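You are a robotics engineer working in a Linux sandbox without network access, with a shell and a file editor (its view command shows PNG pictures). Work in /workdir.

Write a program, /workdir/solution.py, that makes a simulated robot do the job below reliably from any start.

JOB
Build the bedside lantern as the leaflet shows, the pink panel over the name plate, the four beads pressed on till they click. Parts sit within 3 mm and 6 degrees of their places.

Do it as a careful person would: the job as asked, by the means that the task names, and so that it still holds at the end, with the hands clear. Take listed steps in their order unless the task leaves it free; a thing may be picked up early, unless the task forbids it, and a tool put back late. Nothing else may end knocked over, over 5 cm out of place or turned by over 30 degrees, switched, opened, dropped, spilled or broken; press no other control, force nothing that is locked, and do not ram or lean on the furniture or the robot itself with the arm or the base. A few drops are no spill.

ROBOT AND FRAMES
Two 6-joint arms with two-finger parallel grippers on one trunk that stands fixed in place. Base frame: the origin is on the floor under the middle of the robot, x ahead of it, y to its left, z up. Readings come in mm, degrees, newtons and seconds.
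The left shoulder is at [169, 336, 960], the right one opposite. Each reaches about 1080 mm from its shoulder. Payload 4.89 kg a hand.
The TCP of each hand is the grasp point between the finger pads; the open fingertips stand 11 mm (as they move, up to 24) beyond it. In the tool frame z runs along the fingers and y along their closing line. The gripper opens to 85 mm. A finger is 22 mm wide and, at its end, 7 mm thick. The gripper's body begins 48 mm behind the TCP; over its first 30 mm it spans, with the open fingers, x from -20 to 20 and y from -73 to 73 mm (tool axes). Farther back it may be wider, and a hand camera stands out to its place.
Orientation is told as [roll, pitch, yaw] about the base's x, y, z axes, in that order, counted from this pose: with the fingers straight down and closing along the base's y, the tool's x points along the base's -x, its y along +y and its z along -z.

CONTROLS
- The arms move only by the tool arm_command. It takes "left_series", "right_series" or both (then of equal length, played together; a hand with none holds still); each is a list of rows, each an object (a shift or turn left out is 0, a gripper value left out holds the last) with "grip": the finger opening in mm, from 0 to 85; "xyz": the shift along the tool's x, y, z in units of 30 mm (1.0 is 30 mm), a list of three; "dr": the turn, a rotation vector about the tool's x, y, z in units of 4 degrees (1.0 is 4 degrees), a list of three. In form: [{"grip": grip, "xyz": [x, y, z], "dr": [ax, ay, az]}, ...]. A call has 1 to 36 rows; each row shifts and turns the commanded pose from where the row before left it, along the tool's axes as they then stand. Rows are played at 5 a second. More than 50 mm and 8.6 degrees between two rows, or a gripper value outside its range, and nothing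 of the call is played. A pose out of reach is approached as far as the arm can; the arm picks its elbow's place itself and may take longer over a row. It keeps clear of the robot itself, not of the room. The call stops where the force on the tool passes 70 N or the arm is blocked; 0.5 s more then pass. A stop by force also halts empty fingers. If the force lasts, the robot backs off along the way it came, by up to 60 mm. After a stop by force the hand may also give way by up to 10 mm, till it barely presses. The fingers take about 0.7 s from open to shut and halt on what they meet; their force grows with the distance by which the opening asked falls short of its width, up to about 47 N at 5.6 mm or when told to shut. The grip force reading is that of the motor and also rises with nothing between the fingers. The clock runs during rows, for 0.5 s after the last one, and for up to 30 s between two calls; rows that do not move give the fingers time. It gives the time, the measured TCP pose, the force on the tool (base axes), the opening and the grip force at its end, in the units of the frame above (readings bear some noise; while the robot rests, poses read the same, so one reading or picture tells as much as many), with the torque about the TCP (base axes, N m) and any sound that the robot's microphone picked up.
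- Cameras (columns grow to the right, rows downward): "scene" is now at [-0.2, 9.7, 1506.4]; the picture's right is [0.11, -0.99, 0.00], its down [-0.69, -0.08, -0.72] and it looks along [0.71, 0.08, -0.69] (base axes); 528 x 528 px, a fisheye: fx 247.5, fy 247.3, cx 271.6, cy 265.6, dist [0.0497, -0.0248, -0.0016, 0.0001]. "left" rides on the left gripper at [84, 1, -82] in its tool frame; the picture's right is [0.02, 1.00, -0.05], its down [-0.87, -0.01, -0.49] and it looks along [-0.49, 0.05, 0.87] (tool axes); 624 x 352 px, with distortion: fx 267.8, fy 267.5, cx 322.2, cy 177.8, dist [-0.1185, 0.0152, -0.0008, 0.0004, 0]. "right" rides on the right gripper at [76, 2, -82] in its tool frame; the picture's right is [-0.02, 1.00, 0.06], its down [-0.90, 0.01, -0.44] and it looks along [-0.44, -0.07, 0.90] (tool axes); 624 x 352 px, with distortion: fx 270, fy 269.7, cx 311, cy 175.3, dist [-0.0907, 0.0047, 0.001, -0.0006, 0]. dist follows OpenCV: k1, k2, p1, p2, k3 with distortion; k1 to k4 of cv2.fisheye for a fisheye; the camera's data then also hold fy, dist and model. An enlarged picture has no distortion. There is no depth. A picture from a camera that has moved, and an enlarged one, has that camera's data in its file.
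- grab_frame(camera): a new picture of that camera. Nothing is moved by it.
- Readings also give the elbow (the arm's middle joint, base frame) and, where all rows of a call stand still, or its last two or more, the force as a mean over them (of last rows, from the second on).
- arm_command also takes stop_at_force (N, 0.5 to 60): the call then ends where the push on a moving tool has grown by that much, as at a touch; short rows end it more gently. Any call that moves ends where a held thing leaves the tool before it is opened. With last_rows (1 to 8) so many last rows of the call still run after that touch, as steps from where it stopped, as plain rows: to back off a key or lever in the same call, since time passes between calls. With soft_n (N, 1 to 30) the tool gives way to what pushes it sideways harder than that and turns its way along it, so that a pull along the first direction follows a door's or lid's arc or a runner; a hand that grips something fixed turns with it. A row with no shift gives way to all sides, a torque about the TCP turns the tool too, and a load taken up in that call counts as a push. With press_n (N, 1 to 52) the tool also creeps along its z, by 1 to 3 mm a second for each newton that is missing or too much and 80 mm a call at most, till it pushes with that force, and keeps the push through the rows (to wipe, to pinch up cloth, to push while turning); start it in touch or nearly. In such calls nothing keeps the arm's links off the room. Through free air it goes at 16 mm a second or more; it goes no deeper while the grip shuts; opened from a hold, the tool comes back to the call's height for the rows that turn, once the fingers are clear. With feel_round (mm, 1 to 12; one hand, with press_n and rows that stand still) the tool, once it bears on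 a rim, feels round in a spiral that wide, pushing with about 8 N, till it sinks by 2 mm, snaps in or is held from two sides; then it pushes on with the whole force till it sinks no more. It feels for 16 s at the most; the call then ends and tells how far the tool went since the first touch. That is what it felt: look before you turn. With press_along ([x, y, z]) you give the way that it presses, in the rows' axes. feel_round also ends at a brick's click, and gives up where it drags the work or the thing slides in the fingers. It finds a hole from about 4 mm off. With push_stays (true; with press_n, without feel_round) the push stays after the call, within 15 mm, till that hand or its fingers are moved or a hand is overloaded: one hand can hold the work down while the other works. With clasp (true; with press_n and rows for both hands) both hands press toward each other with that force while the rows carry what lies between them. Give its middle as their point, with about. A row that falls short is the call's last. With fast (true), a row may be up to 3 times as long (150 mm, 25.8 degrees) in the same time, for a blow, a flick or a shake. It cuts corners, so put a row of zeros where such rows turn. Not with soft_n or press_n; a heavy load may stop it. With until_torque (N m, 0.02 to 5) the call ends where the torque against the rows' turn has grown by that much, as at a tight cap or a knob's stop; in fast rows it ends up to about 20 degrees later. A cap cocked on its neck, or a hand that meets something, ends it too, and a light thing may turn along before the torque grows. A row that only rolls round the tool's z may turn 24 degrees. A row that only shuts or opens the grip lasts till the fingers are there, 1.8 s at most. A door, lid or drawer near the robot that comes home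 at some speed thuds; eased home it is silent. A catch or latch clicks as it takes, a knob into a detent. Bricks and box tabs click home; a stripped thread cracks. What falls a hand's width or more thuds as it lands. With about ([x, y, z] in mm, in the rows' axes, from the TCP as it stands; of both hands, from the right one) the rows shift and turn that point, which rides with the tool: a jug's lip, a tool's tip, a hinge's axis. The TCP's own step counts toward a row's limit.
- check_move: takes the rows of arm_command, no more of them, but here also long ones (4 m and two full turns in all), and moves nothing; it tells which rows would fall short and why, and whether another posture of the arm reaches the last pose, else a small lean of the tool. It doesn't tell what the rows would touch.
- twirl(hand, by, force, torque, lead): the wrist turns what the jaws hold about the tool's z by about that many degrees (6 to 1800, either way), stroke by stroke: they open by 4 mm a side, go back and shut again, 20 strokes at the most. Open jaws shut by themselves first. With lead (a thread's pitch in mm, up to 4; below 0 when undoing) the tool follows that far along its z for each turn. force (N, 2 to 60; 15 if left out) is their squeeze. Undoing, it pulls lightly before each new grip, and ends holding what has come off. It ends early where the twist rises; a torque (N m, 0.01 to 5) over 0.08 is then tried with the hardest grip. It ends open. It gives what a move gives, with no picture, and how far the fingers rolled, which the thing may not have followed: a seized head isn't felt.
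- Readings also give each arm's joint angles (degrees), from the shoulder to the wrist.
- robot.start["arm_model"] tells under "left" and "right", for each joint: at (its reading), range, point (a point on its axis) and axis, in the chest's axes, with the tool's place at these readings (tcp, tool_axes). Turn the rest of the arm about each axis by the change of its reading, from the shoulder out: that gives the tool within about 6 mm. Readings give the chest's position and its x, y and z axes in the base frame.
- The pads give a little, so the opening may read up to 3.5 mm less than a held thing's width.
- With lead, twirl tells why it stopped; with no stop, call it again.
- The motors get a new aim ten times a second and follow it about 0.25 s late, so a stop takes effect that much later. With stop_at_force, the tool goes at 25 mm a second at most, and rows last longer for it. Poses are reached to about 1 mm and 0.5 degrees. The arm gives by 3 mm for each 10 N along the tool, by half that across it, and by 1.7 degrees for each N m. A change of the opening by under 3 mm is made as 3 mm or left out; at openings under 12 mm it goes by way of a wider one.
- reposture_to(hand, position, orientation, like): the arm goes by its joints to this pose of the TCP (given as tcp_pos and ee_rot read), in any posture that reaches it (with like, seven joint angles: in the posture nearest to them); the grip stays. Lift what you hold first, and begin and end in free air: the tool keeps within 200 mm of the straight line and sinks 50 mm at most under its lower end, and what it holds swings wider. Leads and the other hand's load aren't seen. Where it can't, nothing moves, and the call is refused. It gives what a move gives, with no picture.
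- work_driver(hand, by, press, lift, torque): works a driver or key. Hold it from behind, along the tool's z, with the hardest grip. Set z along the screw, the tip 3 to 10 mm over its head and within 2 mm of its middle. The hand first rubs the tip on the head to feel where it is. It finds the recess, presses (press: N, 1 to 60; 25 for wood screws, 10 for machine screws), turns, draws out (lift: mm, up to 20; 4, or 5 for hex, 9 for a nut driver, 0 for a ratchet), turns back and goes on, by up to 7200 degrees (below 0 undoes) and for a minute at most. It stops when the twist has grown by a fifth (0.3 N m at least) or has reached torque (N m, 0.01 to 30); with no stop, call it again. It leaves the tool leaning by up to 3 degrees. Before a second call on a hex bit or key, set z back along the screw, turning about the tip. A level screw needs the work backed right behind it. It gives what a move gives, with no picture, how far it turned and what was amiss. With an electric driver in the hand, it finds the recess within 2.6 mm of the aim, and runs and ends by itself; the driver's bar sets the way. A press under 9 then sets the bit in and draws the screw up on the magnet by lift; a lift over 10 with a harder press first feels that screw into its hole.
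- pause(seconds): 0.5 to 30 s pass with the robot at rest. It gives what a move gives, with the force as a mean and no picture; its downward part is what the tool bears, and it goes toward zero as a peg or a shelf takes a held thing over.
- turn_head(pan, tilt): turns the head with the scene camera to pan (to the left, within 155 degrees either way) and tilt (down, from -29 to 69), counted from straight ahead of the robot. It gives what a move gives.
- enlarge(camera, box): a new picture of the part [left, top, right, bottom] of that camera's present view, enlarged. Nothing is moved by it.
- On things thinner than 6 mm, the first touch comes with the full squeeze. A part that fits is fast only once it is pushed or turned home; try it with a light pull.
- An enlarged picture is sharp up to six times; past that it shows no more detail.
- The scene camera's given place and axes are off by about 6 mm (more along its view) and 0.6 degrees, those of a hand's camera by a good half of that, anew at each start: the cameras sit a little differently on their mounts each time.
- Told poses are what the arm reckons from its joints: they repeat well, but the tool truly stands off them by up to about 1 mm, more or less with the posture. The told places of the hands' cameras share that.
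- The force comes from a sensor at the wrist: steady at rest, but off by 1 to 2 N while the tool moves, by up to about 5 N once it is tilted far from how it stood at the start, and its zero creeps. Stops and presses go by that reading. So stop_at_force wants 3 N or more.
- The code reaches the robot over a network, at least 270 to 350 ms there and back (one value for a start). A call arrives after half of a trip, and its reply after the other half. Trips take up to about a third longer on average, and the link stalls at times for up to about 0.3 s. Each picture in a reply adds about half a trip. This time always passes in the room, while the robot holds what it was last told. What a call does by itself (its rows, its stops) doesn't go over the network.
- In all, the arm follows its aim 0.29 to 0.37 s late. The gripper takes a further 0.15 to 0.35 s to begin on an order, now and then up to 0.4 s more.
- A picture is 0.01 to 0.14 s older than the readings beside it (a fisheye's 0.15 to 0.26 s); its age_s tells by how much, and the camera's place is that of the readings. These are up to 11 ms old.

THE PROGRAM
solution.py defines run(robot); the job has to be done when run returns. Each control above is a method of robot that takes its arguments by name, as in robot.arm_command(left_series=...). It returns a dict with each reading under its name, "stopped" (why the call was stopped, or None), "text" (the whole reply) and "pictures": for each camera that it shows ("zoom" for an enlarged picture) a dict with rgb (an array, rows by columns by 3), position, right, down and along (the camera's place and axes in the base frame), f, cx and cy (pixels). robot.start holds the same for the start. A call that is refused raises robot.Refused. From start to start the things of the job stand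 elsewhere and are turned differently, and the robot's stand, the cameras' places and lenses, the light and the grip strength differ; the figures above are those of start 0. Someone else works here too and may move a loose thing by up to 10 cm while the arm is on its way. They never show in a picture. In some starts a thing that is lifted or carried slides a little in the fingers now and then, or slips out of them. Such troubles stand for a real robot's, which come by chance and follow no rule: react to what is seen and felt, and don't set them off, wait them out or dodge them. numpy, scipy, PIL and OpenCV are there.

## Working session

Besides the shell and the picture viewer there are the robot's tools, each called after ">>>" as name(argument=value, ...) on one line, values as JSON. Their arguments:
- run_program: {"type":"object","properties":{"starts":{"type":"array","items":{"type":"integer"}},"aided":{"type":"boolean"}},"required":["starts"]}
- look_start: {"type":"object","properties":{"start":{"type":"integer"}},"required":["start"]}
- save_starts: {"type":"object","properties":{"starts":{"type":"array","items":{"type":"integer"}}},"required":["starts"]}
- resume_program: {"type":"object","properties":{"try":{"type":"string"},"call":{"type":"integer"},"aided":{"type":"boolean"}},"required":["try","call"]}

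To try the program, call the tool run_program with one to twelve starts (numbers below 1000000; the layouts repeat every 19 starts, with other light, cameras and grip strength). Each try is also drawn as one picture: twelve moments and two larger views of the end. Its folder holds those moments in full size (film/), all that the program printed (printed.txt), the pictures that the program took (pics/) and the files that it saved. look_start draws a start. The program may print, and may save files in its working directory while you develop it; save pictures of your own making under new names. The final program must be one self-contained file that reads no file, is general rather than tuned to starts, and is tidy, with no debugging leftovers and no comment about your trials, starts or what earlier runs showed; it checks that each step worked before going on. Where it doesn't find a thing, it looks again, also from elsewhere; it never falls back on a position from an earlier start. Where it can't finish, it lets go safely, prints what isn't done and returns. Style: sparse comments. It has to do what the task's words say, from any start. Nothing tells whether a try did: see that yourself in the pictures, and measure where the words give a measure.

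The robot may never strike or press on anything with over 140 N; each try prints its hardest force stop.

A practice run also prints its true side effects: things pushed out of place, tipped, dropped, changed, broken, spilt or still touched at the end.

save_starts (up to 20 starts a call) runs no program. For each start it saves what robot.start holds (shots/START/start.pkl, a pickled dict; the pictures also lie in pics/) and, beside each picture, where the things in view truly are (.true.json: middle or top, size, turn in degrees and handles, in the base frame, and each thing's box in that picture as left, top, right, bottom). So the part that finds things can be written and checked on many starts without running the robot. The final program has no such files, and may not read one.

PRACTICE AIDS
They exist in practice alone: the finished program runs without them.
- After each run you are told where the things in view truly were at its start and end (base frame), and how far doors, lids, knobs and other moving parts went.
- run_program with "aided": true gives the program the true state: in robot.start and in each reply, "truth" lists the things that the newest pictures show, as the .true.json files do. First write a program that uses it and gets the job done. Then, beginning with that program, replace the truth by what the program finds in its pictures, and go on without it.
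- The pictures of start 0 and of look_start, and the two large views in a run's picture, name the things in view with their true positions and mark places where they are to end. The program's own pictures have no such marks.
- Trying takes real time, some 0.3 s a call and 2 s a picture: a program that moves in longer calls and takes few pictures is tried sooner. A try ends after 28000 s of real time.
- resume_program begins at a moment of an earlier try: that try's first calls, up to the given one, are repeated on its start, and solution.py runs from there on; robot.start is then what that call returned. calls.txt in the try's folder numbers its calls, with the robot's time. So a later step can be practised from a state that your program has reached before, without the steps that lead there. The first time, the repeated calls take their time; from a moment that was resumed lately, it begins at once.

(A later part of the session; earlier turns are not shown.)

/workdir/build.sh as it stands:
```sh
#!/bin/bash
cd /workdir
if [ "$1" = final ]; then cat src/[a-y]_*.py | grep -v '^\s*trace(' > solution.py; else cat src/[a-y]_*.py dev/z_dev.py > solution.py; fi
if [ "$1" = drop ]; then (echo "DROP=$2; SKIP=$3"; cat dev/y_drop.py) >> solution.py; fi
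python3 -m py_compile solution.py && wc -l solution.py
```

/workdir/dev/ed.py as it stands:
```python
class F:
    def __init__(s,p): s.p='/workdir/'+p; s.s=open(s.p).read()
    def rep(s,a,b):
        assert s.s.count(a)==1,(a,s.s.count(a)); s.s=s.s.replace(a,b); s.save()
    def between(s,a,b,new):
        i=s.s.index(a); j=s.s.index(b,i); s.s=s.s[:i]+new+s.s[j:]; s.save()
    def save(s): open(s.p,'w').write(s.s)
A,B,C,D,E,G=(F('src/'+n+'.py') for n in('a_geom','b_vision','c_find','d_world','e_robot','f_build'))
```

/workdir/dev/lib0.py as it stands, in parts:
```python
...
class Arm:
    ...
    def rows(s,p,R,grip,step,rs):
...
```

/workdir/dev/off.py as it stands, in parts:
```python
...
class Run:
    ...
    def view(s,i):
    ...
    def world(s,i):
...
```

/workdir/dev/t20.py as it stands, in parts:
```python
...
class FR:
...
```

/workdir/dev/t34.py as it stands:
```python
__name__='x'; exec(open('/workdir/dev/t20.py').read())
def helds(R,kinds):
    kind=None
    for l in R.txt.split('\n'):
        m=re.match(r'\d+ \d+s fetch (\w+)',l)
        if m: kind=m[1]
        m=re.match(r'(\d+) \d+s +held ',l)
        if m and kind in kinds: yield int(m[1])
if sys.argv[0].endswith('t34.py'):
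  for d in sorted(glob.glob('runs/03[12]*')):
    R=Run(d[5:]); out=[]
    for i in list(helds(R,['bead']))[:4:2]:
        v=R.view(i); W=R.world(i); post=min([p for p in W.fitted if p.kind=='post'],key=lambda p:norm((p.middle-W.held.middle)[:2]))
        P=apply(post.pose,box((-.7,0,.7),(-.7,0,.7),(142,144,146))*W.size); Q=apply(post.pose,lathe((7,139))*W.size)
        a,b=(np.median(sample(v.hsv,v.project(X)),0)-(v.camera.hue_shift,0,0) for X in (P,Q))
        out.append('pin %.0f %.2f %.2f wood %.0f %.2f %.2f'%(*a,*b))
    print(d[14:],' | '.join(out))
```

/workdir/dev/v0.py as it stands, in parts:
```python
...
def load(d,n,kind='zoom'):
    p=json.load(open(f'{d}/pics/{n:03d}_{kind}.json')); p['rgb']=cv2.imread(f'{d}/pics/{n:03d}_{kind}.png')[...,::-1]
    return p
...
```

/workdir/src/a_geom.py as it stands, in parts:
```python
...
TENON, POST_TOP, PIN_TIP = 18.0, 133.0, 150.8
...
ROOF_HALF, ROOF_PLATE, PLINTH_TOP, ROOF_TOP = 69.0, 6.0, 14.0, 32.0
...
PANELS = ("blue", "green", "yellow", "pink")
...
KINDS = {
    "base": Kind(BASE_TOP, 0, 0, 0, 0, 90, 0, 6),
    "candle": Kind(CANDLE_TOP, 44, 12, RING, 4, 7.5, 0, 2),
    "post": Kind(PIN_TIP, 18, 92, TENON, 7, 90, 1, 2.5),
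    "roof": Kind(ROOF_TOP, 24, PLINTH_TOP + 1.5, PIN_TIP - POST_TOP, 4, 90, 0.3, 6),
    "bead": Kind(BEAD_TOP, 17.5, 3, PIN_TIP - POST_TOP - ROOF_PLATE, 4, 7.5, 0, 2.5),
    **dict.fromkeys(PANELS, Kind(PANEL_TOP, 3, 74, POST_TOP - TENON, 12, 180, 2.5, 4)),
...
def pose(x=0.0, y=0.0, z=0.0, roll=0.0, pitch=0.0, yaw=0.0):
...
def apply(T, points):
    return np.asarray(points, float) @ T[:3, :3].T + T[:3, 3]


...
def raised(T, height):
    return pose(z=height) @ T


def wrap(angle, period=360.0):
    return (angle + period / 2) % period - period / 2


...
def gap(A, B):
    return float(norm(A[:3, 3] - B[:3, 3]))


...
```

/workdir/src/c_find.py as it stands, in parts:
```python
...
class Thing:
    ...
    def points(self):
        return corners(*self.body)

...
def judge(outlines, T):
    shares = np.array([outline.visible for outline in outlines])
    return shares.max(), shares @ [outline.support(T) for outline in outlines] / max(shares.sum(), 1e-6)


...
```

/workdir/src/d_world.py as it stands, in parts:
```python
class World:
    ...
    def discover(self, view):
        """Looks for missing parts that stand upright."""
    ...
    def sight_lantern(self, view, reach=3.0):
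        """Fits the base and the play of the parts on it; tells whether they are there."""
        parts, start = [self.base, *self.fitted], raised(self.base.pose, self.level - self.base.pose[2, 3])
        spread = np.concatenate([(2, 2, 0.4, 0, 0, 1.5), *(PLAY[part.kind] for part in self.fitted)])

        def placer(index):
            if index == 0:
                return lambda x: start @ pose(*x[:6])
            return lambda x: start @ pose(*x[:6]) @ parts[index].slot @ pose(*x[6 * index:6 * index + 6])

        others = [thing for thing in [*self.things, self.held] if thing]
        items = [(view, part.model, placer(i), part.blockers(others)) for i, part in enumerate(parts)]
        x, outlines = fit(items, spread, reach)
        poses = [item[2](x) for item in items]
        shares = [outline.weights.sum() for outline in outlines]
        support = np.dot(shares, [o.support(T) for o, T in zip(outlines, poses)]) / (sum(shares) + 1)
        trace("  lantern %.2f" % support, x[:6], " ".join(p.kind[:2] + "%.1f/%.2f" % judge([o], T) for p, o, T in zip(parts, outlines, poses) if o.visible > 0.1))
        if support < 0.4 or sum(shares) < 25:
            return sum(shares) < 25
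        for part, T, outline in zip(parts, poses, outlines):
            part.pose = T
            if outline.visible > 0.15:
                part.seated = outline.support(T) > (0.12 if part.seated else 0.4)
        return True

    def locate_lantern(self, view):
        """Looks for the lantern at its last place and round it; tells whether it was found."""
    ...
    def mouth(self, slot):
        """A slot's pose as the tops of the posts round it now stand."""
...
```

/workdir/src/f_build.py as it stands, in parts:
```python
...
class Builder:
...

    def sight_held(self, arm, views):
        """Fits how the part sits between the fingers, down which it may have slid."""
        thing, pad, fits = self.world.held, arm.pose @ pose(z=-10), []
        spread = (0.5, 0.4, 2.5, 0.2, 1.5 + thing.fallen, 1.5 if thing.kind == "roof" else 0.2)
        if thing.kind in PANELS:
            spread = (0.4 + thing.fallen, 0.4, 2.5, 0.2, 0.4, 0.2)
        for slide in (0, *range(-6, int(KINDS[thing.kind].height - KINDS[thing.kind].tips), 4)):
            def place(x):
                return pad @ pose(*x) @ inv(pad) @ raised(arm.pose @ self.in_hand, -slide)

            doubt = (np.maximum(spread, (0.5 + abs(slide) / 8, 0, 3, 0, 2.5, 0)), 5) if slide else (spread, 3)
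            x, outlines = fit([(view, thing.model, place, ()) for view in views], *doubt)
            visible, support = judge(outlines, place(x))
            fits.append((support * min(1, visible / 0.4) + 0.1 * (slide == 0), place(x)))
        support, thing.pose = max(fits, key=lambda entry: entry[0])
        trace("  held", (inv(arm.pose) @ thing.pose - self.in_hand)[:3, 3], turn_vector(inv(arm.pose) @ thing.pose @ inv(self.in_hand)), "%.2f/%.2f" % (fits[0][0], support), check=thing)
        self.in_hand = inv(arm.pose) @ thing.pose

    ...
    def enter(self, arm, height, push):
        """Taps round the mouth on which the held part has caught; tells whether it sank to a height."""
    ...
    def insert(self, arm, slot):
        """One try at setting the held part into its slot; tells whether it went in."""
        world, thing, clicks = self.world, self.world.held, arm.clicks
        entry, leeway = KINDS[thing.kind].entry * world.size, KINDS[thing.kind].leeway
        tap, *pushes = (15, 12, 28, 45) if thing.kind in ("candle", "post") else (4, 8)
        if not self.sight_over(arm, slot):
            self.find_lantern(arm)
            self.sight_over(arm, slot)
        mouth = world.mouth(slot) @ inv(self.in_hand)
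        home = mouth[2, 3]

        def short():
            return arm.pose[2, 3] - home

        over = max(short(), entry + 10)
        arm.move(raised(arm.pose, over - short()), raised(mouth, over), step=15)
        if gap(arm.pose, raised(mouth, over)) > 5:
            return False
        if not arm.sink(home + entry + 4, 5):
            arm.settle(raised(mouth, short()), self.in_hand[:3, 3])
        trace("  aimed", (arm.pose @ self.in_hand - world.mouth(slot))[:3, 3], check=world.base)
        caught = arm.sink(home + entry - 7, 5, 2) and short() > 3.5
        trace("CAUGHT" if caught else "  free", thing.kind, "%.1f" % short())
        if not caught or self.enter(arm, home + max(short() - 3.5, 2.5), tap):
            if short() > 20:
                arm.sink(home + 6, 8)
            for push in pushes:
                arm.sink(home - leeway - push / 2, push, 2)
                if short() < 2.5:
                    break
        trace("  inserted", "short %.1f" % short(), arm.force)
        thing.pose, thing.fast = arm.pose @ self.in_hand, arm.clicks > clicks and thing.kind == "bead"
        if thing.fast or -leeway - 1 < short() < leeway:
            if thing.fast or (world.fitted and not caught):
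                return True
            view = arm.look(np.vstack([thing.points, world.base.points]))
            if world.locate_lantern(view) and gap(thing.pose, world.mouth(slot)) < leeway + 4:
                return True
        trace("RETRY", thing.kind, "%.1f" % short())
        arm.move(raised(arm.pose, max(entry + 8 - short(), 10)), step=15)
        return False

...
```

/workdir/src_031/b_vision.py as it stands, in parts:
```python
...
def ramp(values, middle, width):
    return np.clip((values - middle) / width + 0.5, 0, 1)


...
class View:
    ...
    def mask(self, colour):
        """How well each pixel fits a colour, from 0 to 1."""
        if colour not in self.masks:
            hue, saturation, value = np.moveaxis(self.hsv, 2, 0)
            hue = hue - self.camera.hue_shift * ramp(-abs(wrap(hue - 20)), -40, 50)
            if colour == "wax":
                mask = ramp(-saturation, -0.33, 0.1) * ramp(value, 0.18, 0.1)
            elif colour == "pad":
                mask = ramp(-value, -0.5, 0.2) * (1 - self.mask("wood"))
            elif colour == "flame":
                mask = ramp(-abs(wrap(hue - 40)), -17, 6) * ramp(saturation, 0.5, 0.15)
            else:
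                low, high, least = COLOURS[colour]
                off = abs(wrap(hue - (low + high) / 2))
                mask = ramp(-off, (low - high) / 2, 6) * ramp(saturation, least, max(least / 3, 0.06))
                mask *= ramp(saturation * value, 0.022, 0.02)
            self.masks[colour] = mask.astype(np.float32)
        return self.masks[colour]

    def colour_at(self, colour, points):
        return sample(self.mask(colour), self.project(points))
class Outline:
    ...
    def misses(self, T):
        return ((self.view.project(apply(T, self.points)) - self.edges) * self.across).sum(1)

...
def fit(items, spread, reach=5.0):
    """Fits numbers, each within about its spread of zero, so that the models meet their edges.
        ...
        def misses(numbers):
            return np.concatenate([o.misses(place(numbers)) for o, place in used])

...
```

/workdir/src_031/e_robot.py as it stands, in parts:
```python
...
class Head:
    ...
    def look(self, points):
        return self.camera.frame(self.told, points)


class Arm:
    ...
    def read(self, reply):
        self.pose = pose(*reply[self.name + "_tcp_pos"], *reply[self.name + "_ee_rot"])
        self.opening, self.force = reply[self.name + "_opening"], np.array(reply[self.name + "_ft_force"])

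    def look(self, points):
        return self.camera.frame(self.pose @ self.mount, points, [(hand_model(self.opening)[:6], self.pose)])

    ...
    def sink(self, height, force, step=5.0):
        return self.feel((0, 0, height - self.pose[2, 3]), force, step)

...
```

```bash
cd /workdir && cat > dev/t35.py <<'EOF'
exec(open('/workdir/dev/t34.py').read())
res={}
for d in sorted(glob.glob('runs/03[12]*')):
    R=Run(d[5:])
    for kinds,n in ((['bead'],4),(['roof'],1),(PANELS,1),(['post'],1)):
      for i in list(helds(R,kinds))[:n]:
        v=R.view(i); W=R.world(i); W.level=R.L[i]['world']['level']
        if kinds==['post']:
            b=Builder(FR(R)); b.world=W; b.in_hand=W.in_hand; arm=b.arms[v.name=='right']; arm.pose=v.H; got=[]
            trace=lambda *a,**k: got.append(a)
            b.sight_held(arm,[R.view(i-1),v]); res[d[5:],i,'post']=(float(got[0][3].split('/')[1]),0,W.held.pose[:2,3]); continue
        got=[]; trace=lambda *a,**k: got.append(a)
        ok=W.sight_lantern(v); post=min([p for p in W.fitted if p.kind=='post'],key=lambda p:norm((p.middle-W.held.middle)[:2]))
        po=[float(x) for x in re.findall(r'po\d\.\d/(\S+)',got[0][2])]
        res[d[5:],i,kinds[0]]=(float(got[0][0].split()[1]),np.mean(po or [0]),apply(post.pose,(0,0,145*W.size))[:2])
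pickle.dump(res,open('/tmp/%s.pkl'%sys.argv[1],'wb'))
for k in ('bead','roof','blue','post'):
    a=np.array([v[:2] for q,v in res.items() if q[2]==k]); print(k,len(a),'all',np.percentile(a[:,0],[0,10,50]),'posts',np.percentile(a[:,1],[0,10,50]))
    if sys.argv[2:]:
        o=pickle.load(open('/tmp/%s.pkl'%sys.argv[2],'rb')); e=sorted(((round(float(norm(v[2]-o[q][2])),1),q[0][9:],q[1]) for q,v in res.items() if q[2]==k),reverse=True); print('   moved',e[:5],np.median([x[0] for x in e]))
EOF
python3 dev/t35.py old | head; cat > /tmp/e.py <<'EOF'
exec(open('dev/ed.py').read())
B.rep('''                mask *= ramp(saturation * value, 0.022, 0.02)
''','''                mask *= ramp(saturation * value, 0.022, 0.02)
            if colour == "brass":
                shaded = ramp(-abs(wrap(hue - 30)), -17, 4) * ramp(saturation, 0.68, 0.16) * ramp(value, 0.06, 0.04)
                mask = np.maximum(mask, shaded)
''')
EOF
python3 /tmp/e.py;  python3 dev/t35.py new old | head
```

```text
bead 92 all [0.29 0.47 0.64] posts [0.15 0.34 0.52]
roof 23 all [0.63 0.72 0.76] posts [0.57 0.62 0.72]
blue 24 all [0.74 0.75 0.81] posts [0.64 0.67 0.75]
post 24 all [0.78 0.84 0.9 ] posts [0. 0. 0.]
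bead 92 all [0.78 0.92 0.98] posts [0.92 0.98 1.  ]
   moved [(1.8, '312', 259), (1.7, '314', 283), (1.7, '304', 313), (1.7, '300', 311), (1.5, '322', 294)] 0.1
roof 23 all [0.67 0.75 0.84] posts [0.63 0.67 0.78]
   moved [(0.3, '322', 256), (0.1, '316', 264), (0.0, '321', 246), (0.0, '320', 264), (0.0, '319', 268)] 0.0
blue 24 all [0.74 0.75 0.81] posts [0.62 0.68 0.75]
   moved [(90.2, '312', 160), (0.5, '301', 158), (0.3, '320', 186), (0.2, '321', 168), (0.1, '314', 186)] 0.0
post 24 all [0.78 0.86 0.93] posts [0. 0. 0.]
   moved [(0.5, '306', 92), (0.0, '322', 91), (0.0, '321', 90), (0.0, '320', 87), (0.0, '319', 114)] 0.0
```

```bash
cd /workdir && cat > dev/t36.py <<'EOF'
exec(open('/workdir/dev/t34.py').read())
res=[]
for d in sorted(glob.glob('runs/03[12]*')+glob.glob('runs/026*')):
    R=Run(d[5:]); faces=R.at('s +face ')
    for i in helds(R,PANELS):
        if any(i-12<f<i for f in faces) or 'world' not in R.L[i]: continue
        v=R.view(i); W=R.world(i); th=W.held; pad=v.H@pose(z=-10); rows=[]
        for slide in (0,*range(-6,38,4)):
            place=lambda x: pad@pose(*x)@inv(pad)@raised(v.H@W.in_hand,-slide)
            x,(o,)=fit([(v,th.model,place,())],(.4,.4,2.5,.2,.4,.2),3); T=place(x)
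            ok=(abs(o.misses(T)+o.swell)<np.maximum(1.2,.5/o.grain))*o.trust; z=o.points[:,2]
            rows.append((slide-x[2],ok.mean(),ok[z<50].mean(),ok[z<.1].mean() if (z<.1).any() else 0,(z<.1).sum(),x[0]))
        res.append((d[5:],i,th.kind,np.array(rows)))
pickle.dump(res,open('/tmp/pan.pkl','wb'))
EOF
python3 dev/t36.py | head; python3 - <<'EOF'
import pickle,numpy as np
res=pickle.load(open('/tmp/pan.pkl','rb')); print(len(res))
for name,f in dict(all=lambda r:r[:,1],low=lambda r:r[:,2],foot=lambda r:(r[:,1]+r[:,3])/2).items():
    o=[]
    for d,i,k,r in res:
        s=f(r).copy(); s[0]+=.1; j=s.argmax(); far=abs(r[:,0]-r[j,0])>8
        o.append((round(float(s[j]-s[far].max()),2),d[9:],i,k[0],round(float(r[j,0]))))
    print(name,'slid',[x for x in o if abs(x[4])>5],'\n  close',sorted(o)[:5])
EOF
```

```text
94
all slid [(0.27, '307', 167, 'g', 7), (0.07, '308', 186, 'b', 23), (0.16, '315', 185, 'b', -8), (0.19, '317', 235, 'y', 6)] 
  close [(0.06, '304', 197, 'b', 0), (0.07, '308', 186, 'b', 23), (0.07, '311', 165, 'b', 1), (0.09, '304', 216, 'g', 4), (0.09, '304', 236, 'y', -4)]
low slid [(0.0, '308', 186, 'b', 17), (0.38, '315', 185, 'b', -8), (0.1, '317', 235, 'y', 6), (0.09, '318', 181, 'g', 10)] 
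  close [(0.0, '308', 186, 'b', 17), (0.04, '306', 211, 'y', 1), (0.05, '322', 237, 'p', 0), (0.07, '301', 178, 'g', 0), (0.08, '303', 189, 'g', -1)]
foot slid [(0.1, '306', 211, 'y', -6), (0.03, '308', 186, 'b', 23), (0.58, '315', 185, 'b', -8), (0.14, '317', 235, 'y', 6), (0.02, '318', 181, 'g', 10)] 
  close [(0.02, '318', 181, 'g', 10), (0.03, '308', 186, 'b', 23), (0.06, '307', 167, 'g', 3), (0.08, '304', 197, 'b', 0), (0.09, '304', 216, 'g', 4)]
```

```bash
cd /workdir && cat > /tmp/e.py <<'EOF'
exec(open('dev/ed.py').read())
A.rep('PIN_TIP - POST_TOP - ROOF_PLATE, 4, 7.5','PIN_TIP - POST_TOP - ROOF_PLATE, 6.5, 7.5')
D.rep('''            part.pose = T
            if outline.visible > 0.15:
                part.seated = outline.support(T) > (0.12 if part.seated else 0.4)
''','''            part.pose = T
            part.seated |= outline.visible > 0.15 and outline.support(T) > 0.4
''')
E.rep('''np.array(reply[self.name + "_ft_force"])
''','''np.array(reply[self.name + "_ft_force"])
        self.squeeze = reply[self.name + "_finger_force"]
''')
G.between('''    def sight_held(self, arm, views):''','''        support, thing.pose = max(fits''','''    def sight_held(self, arm, views, rise=6):
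        """Fits how the part sits between the fingers; it may have slid down them, or risen by up to so much."""
        thing, pad, fits = self.world.held, arm.pose @ pose(z=-10), []
        for slide in (0, *range(-rise, int(KINDS[thing.kind].height - KINDS[thing.kind].tips), 4)):
            def place(x):
                return pad @ pose(*x) @ inv(pad) @ raised(arm.pose @ self.in_hand, -slide)

            # A panel is seen edge-on, which tells little about its place within its own plane.
            if thing.kind in PANELS:
                shift, pitch, reach, favour = 0.4 + thing.fallen, 0.4, 3, 0.1 + 0.1 * thing.fallen
            elif slide:
                shift, pitch, reach, favour = 0.5 + abs(slide) / 8, 2.5, 5, 0
            else:
                shift, pitch, reach, favour = 0.5, 1.5 + thing.fallen, 3, 0.1
            spread = (shift, 0.4, 2.5, 0.2, pitch, 1.5 if thing.kind == "roof" else 0.2)
            x, outlines = fit([(view, thing.model, place, ()) for view in views], spread, reach)
            visible, support = judge(outlines, place(x))
            fits.append((support * min(1, visible / 0.4) + favour * (slide == 0), place(x)))
''')
G.rep('''        tap, *pushes = (15, 12, 28, 45) if thing.kind in ("candle", "post") else (4, 8)
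''','''        firm = thing.kind in ("candle", "post")
        tap, *pushes = (min(max(0.3 * arm.squeeze, 6), 15), 6, 16, 30, 45) if firm else (4, 8)
''')
G.between('''        if not caught or self.enter(''','''        trace("RETRY"''','''        smooth = not caught
        if smooth or self.enter(arm, home + max(short() - 3.5, 2.5), tap):
            if short() > 20:
                arm.sink(home + 6, 8)
            for push in pushes:
                smooth &= arm.sink(home - leeway - push / 2, push, 2) and push < 10
                if short() < 2.5:
                    break
        trace("  inserted", "short %.1f" % short(), arm.force, smooth, arm.squeeze)
        thing.pose, thing.fast = arm.pose @ self.in_hand, arm.clicks > clicks and thing.kind == "bead"
        if thing.fast or (smooth and world.fitted and abs(short()) < leeway):
            return True
        if short() < leeway:
            view = arm.look(np.vstack([thing.points, world.base.points]))
            if firm and not smooth:
                self.sight_held(arm, [view], 34)
            if world.locate_lantern(view) and gap(thing.pose, world.mouth(slot)) < leeway + 3:
                return True
''')
EOF
python3 /tmp/e.py && ./build.sh && cat > dev/t37.py <<'EOF'
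exec(open('/workdir/dev/t34.py').read())
for a in sys.argv[1:]:
    d,i=a.split(':'); R=Run(d); i=min(j for j in R.files if j>=int(i)); out=[]
    for up in (0,8,17,28):
        v=R.view(i); W=R.world(i); b=Builder(FR(R)); b.world=W; b.in_hand=pose(z=-up)@W.in_hand; arm=b.arms[v.name=='right']; arm.pose=v.H; got=[]
        trace=lambda *a,**k: got.append(a)
        b.sight_held(arm,[v],34); out.append('%d: %s %s'%(up,got[0][1].round(1),got[0][3]))
    print(d,i,W.held.kind,' | '.join(out))
EOF
python3 dev/t37.py 031_start306:115 032_start306:116 029_start131:115 032_start320:94 032_start315:125 032_start322:138 032_start315:78 032_start320:72 032_start312:72 030_start137:78| head -12
```

```text
2208 solution.py
031_start306 117 post 0: [-0.5 -0.2 -0.5] 0.75/0.75 | 8: [-1.9 -0.2  7. ] 0.73/0.73 | 17: [-0.7 -0.1 17.7] 0.31/0.65 | 28: [-0.  -0.1 25.2] 0.22/0.68
032_start306 124 post 0: [-1.  -0.1  0.1] 0.73/0.73 | 8: [-1.6 -0.1  7.8] 0.76/0.76 | 17: [-2.4 -0.  18.7] 0.30/0.65 | 28: [-1.2 -0.  26.2] 0.19/0.74
029_start131 116 post 0: [-1.6 -0.1 -7.1] 0.51/0.56 | 8: [-1.7 -0.1  2.2] 0.64/0.64 | 17: [-1.8 -0.1 10. ] 0.50/0.56 | 28: [-1.  -0.2 19.8] 0.18/0.58
032_start320 94 post 0: [ 0.3 -0.2  9.4] 0.63/0.73 | 8: [-0.1 -0.2 18.4] 0.51/0.77 | 17: [ 0.2 -0.2 26.6] 0.28/0.75 | 28: [ 1.  -0.4 35.1] 0.27/0.78
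032_start315 125 post 0: [-0.9 -0.3  9.7] 0.55/0.79 | 8: [-1.  -0.2 18. ] 0.46/0.79 | 17: [ 0.  -0.2 24.3] 0.27/0.90 | 28: [-0.7 -0.3 37. ] 0.30/0.78
032_start322 138 post 0: [ 0.9 -0.   7.6] 0.81/0.86 | 8: [ 1.2 -0.1 15. ] 0.55/0.88 | 17: [ 1.4 -0.1 23.4] 0.39/0.89 | 28: [ 1.4 -0.1 34.4] 0.36/0.89
032_start315 78 candle 0: [ 0.2  0.2 -0.3] 0.86/0.86 | 8: [0.5 0.2 7.4] 0.74/0.78 | 17: [-0.1  0.2 16.8] 0.23/0.76 | 28: [ 5.   0.2 24.6] 0.19/0.73
032_start320 73 candle 0: [-0.1 -0.  -0.5] 0.92/0.92 | 8: [ 0.2 -0.1  7.1] 0.89/0.89 | 17: [ 0.2 -0.1 16.2] 0.27/0.84 | 28: [-0.3  0.  27.8] 0.19/0.83Traceback (most recent call last):
  File "/workdir/dev/t37.py", line 7, in <module>
    b.sight_held(arm,[v],34); out.append('%d: %s %s'%(up,got[0][1].round(1),got[0][3]))
    ~~~~~~~~~~~~^^^^^^^^^^^^
  File "/workdir/src/f_build.py", line 514, in sight_held
    for slide in (0, *range(-rise, int(KINDS[thing.kind].height - KINDS[thing.kind].tips), 4)):
                                             ^^^^^^^^^^
AttributeError: 'NoneType' object has no attribute 'kind'
```

```bash
cd /workdir && cat > /tmp/e.py <<'EOF'
exec(open('dev/ed.py').read())
G.rep("caught = arm.sink(home + entry - 7, 5, 2) and short() > 3.5","caught = arm.sink(home + entry - 7, 5, 2) and short() > leeway - 0.5")
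G.rep("home + max(short() - 3.5, 2.5), tap)","home + max(short() - 3.5, leeway - 1.5), tap)")
EOF
python3 /tmp/e.py && ./build.sh && cat > dev/t38.py <<'EOF'
exec(open('/workdir/dev/t34.py').read())
for d in sorted(glob.glob('runs/032*')):
    R=Run(d[5:]); out=[]
    for i in sorted(set(R.at('found post')))[:3]:
        if 'world' not in R.L[i]: continue
        v=R.view(i); W=R.world(i); got=[]; trace=lambda *a,**k: got.append(a); t=time.process_time(); W.discover(v)
        old=re.findall(r'\n%d \d+s +found post .*quality (\S+)'%i,R.txt)
        out.append('%d: %s > %s %.1fs'%(i,','.join(sorted(old)),','.join(sorted(a[3].split()[-1] for a in got if a[1]=='post')),time.process_time()-t))
    print(d[14:],' | '.join(out).replace('0.','.'))
EOF
python3 dev/t38.py | head -12
```

```text
2208 solution.py
306 9: .78,.92,.92,.93 > .92,.94,.94,.95 1.5s | 34: .91,.92,.93,.94 > .93,.93,.94,.95 1.5s
312 9: .68,.82,.84,.88 > .75,.84,.90,.91 1.6s | 33: .82,.83,.85,.89 > .87,.88,.89,.93 1.4s
313 9: .87,.94,.96,.97 > .86,.91,.94,.97 1.9s | 34: .92,.94,.95,.95 > .85,.91,.93,.95 2.0s
314 10: .78,.84,.86,.87 > .78,.88,.89,.95 .3s | 29: .86,.86,.88,.94 > .91,.91,.93,.95 .3s | 53: .80,.87,.89,.96 > .88,.91,.93,.94 .6s
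315 10: .77,.80,.82,.87 > .79,.81,.84,.92 .4s | 35: .81,.82,.83,.84 > .82,.85,.86,.87 .3s | 318: .87 > .89 .2s
316 10: .79,.85,.94,.95 > .78,.86,.94,.95 .3s | 39: .84,.89,.95,.97 > .84,.89,.96,.97 .3s | 63: .81,.90,.96,.97 > .81,.86,.96,.97 .3s
317 10: .80,.87,.90,.94 > .87,.91,.95,.96 .9s | 38: .87,.89,.94,.94 > .88,.92,.96,.96 .9s | 63: .86,.90,.90,.91 > .88,.92,.94,.96 1.2s
318 9: .78,.90,.91,.94 > .73,.90,.90,.90 1.7s | 33: .76,.90,.91,.94 > .73,.82,.91,.91 1.8s
319 10: .86,.87,.87,.93 > .86,.88,.89,.92 .3s | 39: .79,.83,.88,.90 > .80,.88,.88,.94 .3s | 64: .86,.89,.89,.91 > .82,.88,.91,.91 .2s
320 11: .90,.90,.91,.92 > .93,.94,.94,.97 .2s | 36: .85,.89,.90,.90 > .88,.94,.94,.95 .3s
321 10: .89,.90,.95,.97 > .92,.94,.96,.96 .3s | 35: .93,.94,.96,.97 > .94,.94,.95,.96 .3s
322 10: .88,.90,.96,.97 > .78,.91,.94,.97 .5s | 35: .88,.89,.97,.98 > .89,.93,.97,.97 .5s
```

>>> run_program(starts=[312,313,315,320,321,323,324,325,326,327,328,329], aided=false)

```text
start 312: the program ran to its end; ended at 766 s after 334 calls; force stops 0; side effects: none; picture: runs/033_start312/film.png
truly, at the start (base frame, mm): lantern base middle [744.0, -17.0, 749.0], turned 72.0 degrees; battery candle middle [611.0, 300.0, 767.0], turned -153.0 degrees; corner post middle [708.0, 306.0, 810.0], turned 74.0 degrees; corner post middle [695.0, 259.0, 810.0], turned 75.0 degrees; corner post middle [682.0, 212.0, 810.0], turned 75.0 degrees; corner post middle [669.0, 164.0, 810.0], turned 75.0 degrees; yellow lantern panel middle [750.0, -199.0, 791.0], turned -90.0 degrees; pink lantern panel middle [704.0, -299.0, 791.0], turned -90.0 degrees; blue lantern panel middle [704.0, -199.0, 791.0], turned -90.0 degrees; green lantern panel middle [749.0, -299.0,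 791.0], turned -90.0 degrees; lantern roof middle [618.0, -247.0, 751.0], turned -91.0 degrees; roof bead middle [622.0, 159.0, 745.0], turned -180.0 degrees; roof bead middle [641.0, 213.0, 745.0], turned -5.0 degrees; roof bead middle [661.0, 248.0, 745.0], turned 65.0 degrees; roof bead middle [534.0, 323.0, 745.0], turned -66.0 degrees; lantern post tray middle [611.0, 256.0, 744.0], turned -105.0 degrees
truly, at the end (base frame, mm): lantern base middle [744.0, -17.0, 749.0], turned 72.0 degrees; battery candle middle [744.0, -18.0, 792.0], turned -170.0 degrees; corner post middle [687.0, -47.0, 813.0], turned -18.0 degrees; corner post middle [714.0, 39.0, 813.0], turned 72.0 degrees; corner post middle [773.0, -74.0, 813.0], turned -108.0 degrees; corner post middle [801.0, 12.0, 813.0], turned 162.0 degrees; yellow lantern panel middle [758.0, 25.0, 812.0], turned 162.0 degrees; pink lantern panel middle [787.0, -31.0, 812.0], turned 72.0 degrees; blue lantern panel middle [700.0, -4.0, 812.0], turned -108.0 degrees; green lantern panel middle [730.0, -61.0, 812.0], turned -18.0 degrees; lantern roof middle [744.0, -17.0, 882.0], turned -108.0 degrees; roof bead middle [801.0, 12.0, 882.0], turned 90.0 degrees; roof bead middle [686.0, -47.0, 882.0], turned 7.0 degrees; roof bead middle [773.0, -74.0, 882.0], turned 168.0 degrees; roof bead middle [714.0, 39.0, 882.0], turned -84.0 degrees











































































































































































































































































































































































































































































































































































































































































































































































































































































































































































































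






































































































































































































































































































































































































































































































































































































































































































































































































































































































































































































































































































































































































































































































































































































































































































































































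334 END [] cpu 53

start 313: the program ran to its end; ended at 750 s after 333 calls; force stops 0; side effects: none; picture: runs/033_start313/film.png
truly, at the start (base frame, mm): lantern base middle [611.0, 19.0, 766.0], turned 33.0 degrees; battery candle middle [556.0, 276.0, 785.0], turned 121.0 degrees; corner post middle [714.0, 337.0, 827.0], turned 94.0 degrees; corner post middle [717.0, 288.0, 827.0], turned 94.0 degrees; corner post middle [720.0, 240.0, 827.0], turned 94.0 degrees; corner post middle [724.0, 191.0, 827.0], turned 94.0 degrees; yellow lantern panel middle [630.0, -185.0, 809.0], turned -84.0 degrees; pink lantern panel middle [684.0, -279.0, 809.0], turned -84.0 degrees; green lantern panel middle [639.0, -284.0, 809.0], turned -84.0 degrees; blue lantern panel middle [674.0, -180.0, 809.0], turned -84.0 degrees; lantern roof middle [541.0, -243.0, 769.0], turned -89.0 degrees; roof bead middle [678.0, 289.0, 762.0], turned 12.0 degrees; roof bead middle [632.0, 324.0, 762.0], turned 167.0 degrees; roof bead middle [557.0, 336.0, 762.0], turned -162.0 degrees; roof bead middle [657.0, 176.0, 762.0], turned 113.0 degrees; lantern panel tray middle [583.0, -239.0, 761.0], turned -84.0 degrees
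truly, at the end (base frame, mm): lantern base middle [611.0, 19.0, 766.0], turned 33.0 degrees; battery candle middle [610.0, 19.0, 807.0], turned 64.0 degrees; corner post middle [624.0, 81.0, 830.0], turned 33.0 degrees; corner post middle [548.0, 32.0, 830.0], turned 33.0 degrees; corner post middle [597.0, -43.0, 830.0], turned 123.0 degrees; corner post middle [673.0, 6.0, 830.0], turned 33.0 degrees; yellow lantern panel middle [649.0, 43.0, 829.0], turned 123.0 degrees; pink lantern panel middle [636.0, -19.0, 829.0], turned 33.0 degrees; green lantern panel middle [587.0, 57.0, 829.0], turned 33.0 degrees; blue lantern panel middle [573.0, -6.0, 829.0], turned 123.0 degrees; lantern roof middle [611.0, 19.0, 899.0], turned -57.0 degrees; roof bead middle [597.0, -43.0, 899.0], turned -45.0 degrees; roof bead middle [548.0, 32.0, 899.0], turned 139.0 degrees; roof bead middle [624.0, 81.0, 899.0], turned 51.0 degrees; roof bead middle [673.0, 6.0, 899.0], turned 175.0 degrees; pink pyjama shorts middle [649.0, -560.0, 783.0], its own corners (two of the hem, then the upper outer ends) [[638.0, -605.0, 751.0], [768.0, -597.0, 751.0], [768.0, -493.0, 755.0], [620.0, -466.0, 752.0]], the middle of its top edge [725.0, -540.0, 751.0], 18% lying open




































































































































































































































































































































































































































































































































































































































































































































































































































































































































































































































































































































































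













































































































































































































































































































































































































































































































































































































































































































































































































































































































































































































































































































































































































































































































































































































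333 END [] cpu 48

start 315: the program ran to its end; ended at 535 s after 221 calls; force stops 0; side effects: none; picture: runs/033_start315/film.png
truly, at the start (base frame, mm): lantern base middle [768.0, -180.0, 766.0], turned -114.0 degrees; battery candle middle [692.0, -462.0, 784.0], turned 163.0 degrees; corner post middle [529.0, -502.0, 827.0], turned -88.0 degrees; corner post middle [527.0, -453.0, 827.0], turned -88.0 degrees; corner post middle [526.0, -405.0, 827.0], turned -88.0 degrees; corner post middle [524.0, -357.0, 827.0], turned -88.0 degrees; yellow lantern panel middle [623.0, 80.0, 808.0], turned 81.0 degrees; pink lantern panel middle [638.0, 178.0, 808.0], turned 81.0 degrees; blue lantern panel middle [683.0, 171.0, 808.0], turned 81.0 degrees; green lantern panel middle [667.0, 74.0, 808.0], turned 81.0 degrees; lantern roof middle [758.0, 121.0, 768.0], turned 170.0 degrees; roof bead middle [643.0, -503.0, 762.0], turned -45.0 degrees; roof bead middle [633.0, -456.0, 762.0], turned -7.0 degrees; roof bead middle [680.0, -515.0, 762.0], turned -97.0 degrees; roof bead middle [581.0, -451.0, 762.0], turned 34.0 degrees; lantern post tray middle [605.0, -427.0, 762.0], turned 92.0 degrees
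truly, at the end (base frame, mm): lantern base middle [636.0, -141.0, 766.0], turned -118.0 degrees; battery candle middle [636.0, -141.0, 807.0], turned -134.0 degrees; corner post middle [576.0, -160.0, 829.0], turned 153.0 degrees; corner post middle [618.0, -81.0, 829.0], turned 63.0 degrees; corner post middle [655.0, -201.0, 829.0], turned -27.0 degrees; corner post middle [696.0, -122.0, 829.0], turned -118.0 degrees; yellow lantern panel middle [625.0, 80.0, 808.0], turned 81.0 degrees; pink lantern panel middle [640.0, 178.0, 808.0], turned 81.0 degrees; blue lantern panel middle [751.0, 173.0, 765.0], turned 87.0 degrees; green lantern panel middle [669.0, 73.0, 808.0], turned 81.0 degrees; lantern roof middle [758.0, 120.0, 768.0], turned 170.0 degrees; roof bead middle [644.0, -503.0, 762.0], turned -45.0 degrees; roof bead middle [634.0, -456.0, 762.0], turned -7.0 degrees; roof bead middle [680.0, -514.0, 762.0], turned -97.0 degrees; roof bead middle [581.0, -451.0, 762.0], turned 34.0 degrees; pink pyjama shorts middle [613.0, -699.0, 783.0], its own corners (two of the hem, then the upper outer ends) [[596.0, -742.0, 751.0], [725.0, -754.0, 751.0], [741.0, -651.0, 755.0], [599.0, -602.0, 752.0]], the middle of its top edge [691.0, -691.0, 751.0], 18% lying open











































































































































































































































































































































































































































































































































































































































































































































































































































































































































































































































































































































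













































































































































































































































































































































































































































































































































































































































































































































































































































































































































49 SETBACK the base isn't where it was seen; 193 SLIPPED blue [ 685.7  171.4 1006.7]; 206 TIP UP left cost 356 37; 213 SETBACK blue the fingers met something; 220 SETBACK blue it can't be taken as it lies; 220 SETBACK blue it can't be taken as it lies; 220 STOPPED Traceback (most recent call last):
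  File "solution.py", line 2149, in run
    stage()
    ~~~~~^^
  F; 221 END ['blue panel not fitted', 'green panel not fitted', 'yellow panel not fitted', 'pink panel not fitted', 'r cpu 54

start 320: the program ran to its end; ended at 708 s after 330 calls; force stops 0; side effects: none; picture: runs/033_start320/film.png
truly, at the start (base frame, mm): lantern base middle [601.0, -131.0, 753.0], turned -73.0 degrees; battery candle middle [558.0, -398.0, 773.0], turned 163.0 degrees; corner post middle [671.0, -265.0, 817.0], turned -87.0 degrees; corner post middle [672.0, -315.0, 817.0], turned 92.0 degrees; corner post middle [674.0, -366.0, 817.0], turned 92.0 degrees; corner post middle [676.0, -416.0, 817.0], turned -178.0 degrees; yellow lantern panel middle [688.0, 177.0, 797.0], turned -94.0 degrees; pink lantern panel middle [734.0, 174.0, 797.0], turned -94.0 degrees; blue lantern panel middle [695.0, 280.0, 797.0], turned -94.0 degrees; green lantern panel middle [741.0, 276.0, 797.0], turned -94.0 degrees; lantern roof middle [587.0, 214.0, 756.0], turned -94.0 degrees; roof bead middle [601.0, -343.0, 750.0], turned 83.0 degrees; roof bead middle [645.0, -386.0, 750.0], turned -100.0 degrees; roof bead middle [499.0, -445.0, 750.0], turned -37.0 degrees; roof bead middle [601.0, -286.0, 750.0], turned -118.0 degrees; lantern post tray middle [591.0, -343.0, 749.0], turned -88.0 degrees
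truly, at the end (base frame, mm): lantern base middle [601.0, -131.0, 753.0], turned -73.0 degrees; battery candle middle [602.0, -131.0, 797.0], turned -165.0 degrees; corner post middle [570.0, -190.0, 820.0], turned -163.0 degrees; corner post middle [543.0, -100.0, 820.0], turned -74.0 degrees; corner post middle [632.0, -73.0, 820.0], turned -163.0 degrees; corner post middle [659.0, -162.0, 820.0], turned -73.0 degrees; yellow lantern panel middle [615.0, -175.0, 819.0], turned 17.0 degrees; pink lantern panel middle [557.0, -145.0, 819.0], turned -73.0 degrees; blue lantern panel middle [646.0, -118.0, 819.0], turned 106.0 degrees; green lantern panel middle [588.0, -87.0, 819.0], turned -164.0 degrees; lantern roof middle [601.0, -131.0, 891.0], turned -163.0 degrees; roof bead middle [659.0, -162.0, 891.0], turned 97.0 degrees; roof bead middle [543.0, -100.0, 891.0], turned -84.0 degrees; roof bead middle [570.0, -190.0, 891.0], turned 70.0 degrees; roof bead middle [632.0, -73.0, 891.0], turned -97.0 degrees; pink pyjama shorts middle [627.0, -621.0, 770.0], its own corners (two of the hem, then the upper outer ends) [[616.0, -666.0, 738.0], [745.0, -659.0, 738.0], [746.0, -555.0, 742.0], [598.0, -527.0, 739.0]], the middle of its top edge [702.0, -602.0, 738.0], 18% lying open
































































































































































































































































































































































































































































































































































































































































































































































































































































































































































































































































































































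

















































































































































































































































































































































































































































































































































































































































































































































































































































































































































































































































































































































































































































































































































































































































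330 END [] cpu 50

start 321: the program ran to its end; ended at 752 s after 340 calls; force stops 0; side effects: none; picture: runs/033_start321/film.png
truly, at the start (base frame, mm): lantern base middle [626.0, -74.0, 766.0], turned -102.0 degrees; battery candle middle [481.0, -317.0, 787.0], turned 119.0 degrees; corner post middle [608.0, -324.0, 835.0], turned 166.0 degrees; corner post middle [598.0, -377.0, 835.0], turned 79.0 degrees; corner post middle [587.0, -430.0, 835.0], turned 79.0 degrees; corner post middle [577.0, -483.0, 835.0], turned 79.0 degrees; yellow lantern panel middle [713.0, 214.0, 814.0], turned -110.0 degrees; pink lantern panel middle [676.0, 111.0, 814.0], turned -110.0 degrees; blue lantern panel middle [760.0, 198.0, 814.0], turned -110.0 degrees; green lantern panel middle [723.0, 94.0, 814.0], turned -110.0 degrees; lantern roof middle [585.0, 200.0, 770.0], turned -19.0 degrees; roof bead middle [541.0, -431.0, 763.0], turned 171.0 degrees; roof bead middle [559.0, -326.0, 763.0], turned 86.0 degrees; lantern panel tray middle [640.0, 182.0, 761.0], turned -110.0 degrees; lantern post tray middle [506.0, -387.0, 762.0], turned -101.0 degrees; pink pyjama shorts middle [522.0, -656.0, 782.0], its own corners (two of the hem, then the upper outer ends) [[504.0, -699.0, 750.0], [633.0, -713.0, 750.0], [651.0, -610.0, 754.0], [510.0, -559.0, 751.0]], the middle of its top edge [600.0, -649.0, 750.0], 18% lying open
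truly, at the end (base frame, mm): lantern base middle [628.0, -73.0, 766.0], turned -102.0 degrees; corner post middle [569.0, -112.0, 838.0], turned 78.0 degrees; corner post middle [590.0, -14.0, 838.0], turned 78.0 degrees; corner post middle [666.0, -132.0, 838.0], turned 168.0 degrees; yellow lantern panel middle [618.0, -122.0, 837.0], turned 168.0 degrees; pink lantern panel middle [580.0, -62.0, 837.0], turned 78.0 degrees; blue lantern panel middle [677.0, -83.0, 837.0], turned 78.0 degrees; green lantern panel middle [639.0, -24.0, 837.0], turned 168.0 degrees; lantern roof middle [628.0, -73.0, 914.0], turned -12.0 degrees; roof bead middle [666.0, -132.0, 914.0], turned 165.0 degrees; roof bead middle [569.0, -112.0, 914.0], turned -156.0 degrees; roof bead middle [590.0, -14.0, 914.0], turned 90.0 degrees; pink pyjama shorts middle [522.0, -656.0, 782.0], its own corners (two of the hem, then the upper outer ends) [[504.0, -699.0, 750.0], [633.0, -713.0, 750.0], [651.0, -610.0, 754.0], [510.0, -559.0, 751.0]], the middle of its top edge [600.0, -649.0, 750.0], 18% lying open; lantern post tray middle [506.0, -387.0, 762.0], turned -101.0 degrees





































































































































































































































































































































































































































































































































































































































































































































































































































































































































































































































































































































































































































































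












































































































































































































































































































































































































































































































































































































































































































































































































































































































































































































































































































































































































































































































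340 END [] cpu 54

start 323: the program ran to its end; ended at 819 s after 356 calls; force stops 0; side effects: none; picture: runs/033_start323/film.png
truly, at the start (base frame, mm): lantern base middle [899.0, 34.0, 756.0], turned -26.0 degrees; battery candle middle [934.0, -222.0, 777.0], turned 55.0 degrees; corner post middle [779.0, -306.0, 826.0], turned -94.0 degrees; corner post middle [783.0, -251.0, 826.0], turned -94.0 degrees; corner post middle [787.0, -195.0, 826.0], turned 173.0 degrees; corner post middle [791.0, -140.0, 826.0], turned -6.0 degrees; yellow lantern panel middle [758.0, 230.0, 804.0], turned 88.0 degrees; pink lantern panel middle [762.0, 343.0, 804.0], turned 88.0 degrees; blue lantern panel middle [707.0, 232.0, 804.0], turned 88.0 degrees; green lantern panel middle [711.0, 345.0, 804.0], turned 88.0 degrees; lantern roof middle [876.0, 297.0, 759.0], turned -87.0 degrees; roof bead middle [909.0, -313.0, 752.0], turned 50.0 degrees; roof bead middle [845.0, -289.0, 752.0], turned 39.0 degrees; roof bead middle [977.0, -275.0, 752.0], turned -125.0 degrees; roof bead middle [815.0, -333.0, 752.0], turned -23.0 degrees; lantern post tray middle [875.0, -229.0, 751.0], turned 86.0 degrees
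truly, at the end (base frame, mm): lantern base middle [760.0, 13.0, 756.0], turned -26.0 degrees; battery candle middle [760.0, 13.0, 803.0], turned 74.0 degrees; corner post middle [829.0, 37.0, 829.0], turned 63.0 degrees; corner post middle [737.0, 82.0, 829.0], turned -26.0 degrees; corner post middle [692.0, -10.0, 829.0], turned -117.0 degrees; corner post middle [783.0, -55.0, 829.0], turned -26.0 degrees; yellow lantern panel middle [806.0, -8.0, 828.0], turned 64.0 degrees; pink lantern panel middle [738.0, -32.0, 828.0], turned -26.0 degrees; blue lantern panel middle [783.0, 60.0, 828.0], turned 153.0 degrees; green lantern panel middle [715.0, 36.0, 828.0], turned 64.0 degrees; lantern roof middle [760.0, 13.0, 907.0], turned -27.0 degrees; roof bead middle [692.0, -10.0, 907.0], turned 69.0 degrees; roof bead middle [783.0, -55.0, 907.0], turned 42.0 degrees










































































































































































































































































































































































































































































































































































































































































































































































































































































































































































































































































































































































































































































































































































































































































































































































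







































































































































































































































































































































































































































































































































































































































































































































































































































































































































































































356 END [] cpu 64

start 324: the program ran to its end; ended at 784 s after 362 calls; force stops 0; side effects: none; picture: runs/033_start324/film.png
truly, at the start (base frame, mm): lantern base middle [646.0, 92.0, 751.0], turned 146.0 degrees; battery candle middle [588.0, 239.0, 772.0], turned 36.0 degrees; corner post middle [697.0, 419.0, 819.0], turned 95.0 degrees; corner post middle [701.0, 366.0, 819.0], turned -88.0 degrees; corner post middle [706.0, 312.0, 819.0], turned 95.0 degrees; corner post middle [711.0, 259.0, 819.0], turned -174.0 degrees; yellow lantern panel middle [705.0, -127.0, 796.0], turned -66.0 degrees; pink lantern panel middle [733.0, -235.0, 798.0], turned -69.0 degrees; green lantern panel middle [780.0, -218.0, 798.0], turned -69.0 degrees; blue lantern panel middle [741.0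, -115.0, 798.0], turned -69.0 degrees; lantern roof middle [610.0, -232.0, 754.0], turned 105.0 degrees; roof bead middle [539.0, 391.0, 747.0], turned -31.0 degrees; roof bead middle [652.0, 320.0, 747.0], turned -118.0 degrees; roof bead middle [518.0, 253.0, 747.0], turned -147.0 degrees; roof bead middle [489.0, 402.0, 747.0], turned -168.0 degrees; lantern panel tray middle [661.0, -204.0, 746.0], turned -69.0 degrees
truly, at the end (base frame, mm): lantern base middle [578.0, 47.0, 751.0], turned 146.0 degrees; battery candle middle [578.0, 46.0, 797.0], turned 107.0 degrees; corner post middle [510.0, 33.0, 822.0], turned -124.0 degrees; corner post middle [592.0, -22.0, 822.0], turned 147.0 degrees; corner post middle [646.0, 60.0, 822.0], turned 147.0 degrees; corner post middle [564.0, 115.0, 822.0], turned -124.0 degrees; yellow lantern panel middle [537.0, 74.0, 821.0], turned 56.0 degrees; pink lantern panel middle [605.0, 88.0, 821.0], turned -34.0 degrees; green lantern panel middle [550.0, 5.0, 821.0], turned -34.0 degrees; blue lantern panel middle [619.0, 20.0, 821.0], turned 56.0 degrees; lantern roof middle [578.0, 47.0, 897.0], turned 146.0 degrees; roof bead middle [510.0, 33.0, 897.0], turned -79.0 degrees; roof bead middle [646.0, 60.0, 897.0], turned -136.0 degrees; roof bead middle [592.0, -22.0, 897.0], turned 179.0 degrees; roof bead middle [564.0, 115.0, 897.0], turned 159.0 degrees
































































































































































































































































































































































































































































































































































































































































































































































































































































































































































































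




































































































































































































































































































































































































































































































































































































































































































































































































































































































































































































































































































































































































































































































































































































































































































































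53 SETBACK the base isn't where it was seen; 362 END [] cpu 66

start 325: the program ran to its end; ended at 750 s after 338 calls; force stops 0; side effects: none; picture: runs/033_start325/film.png
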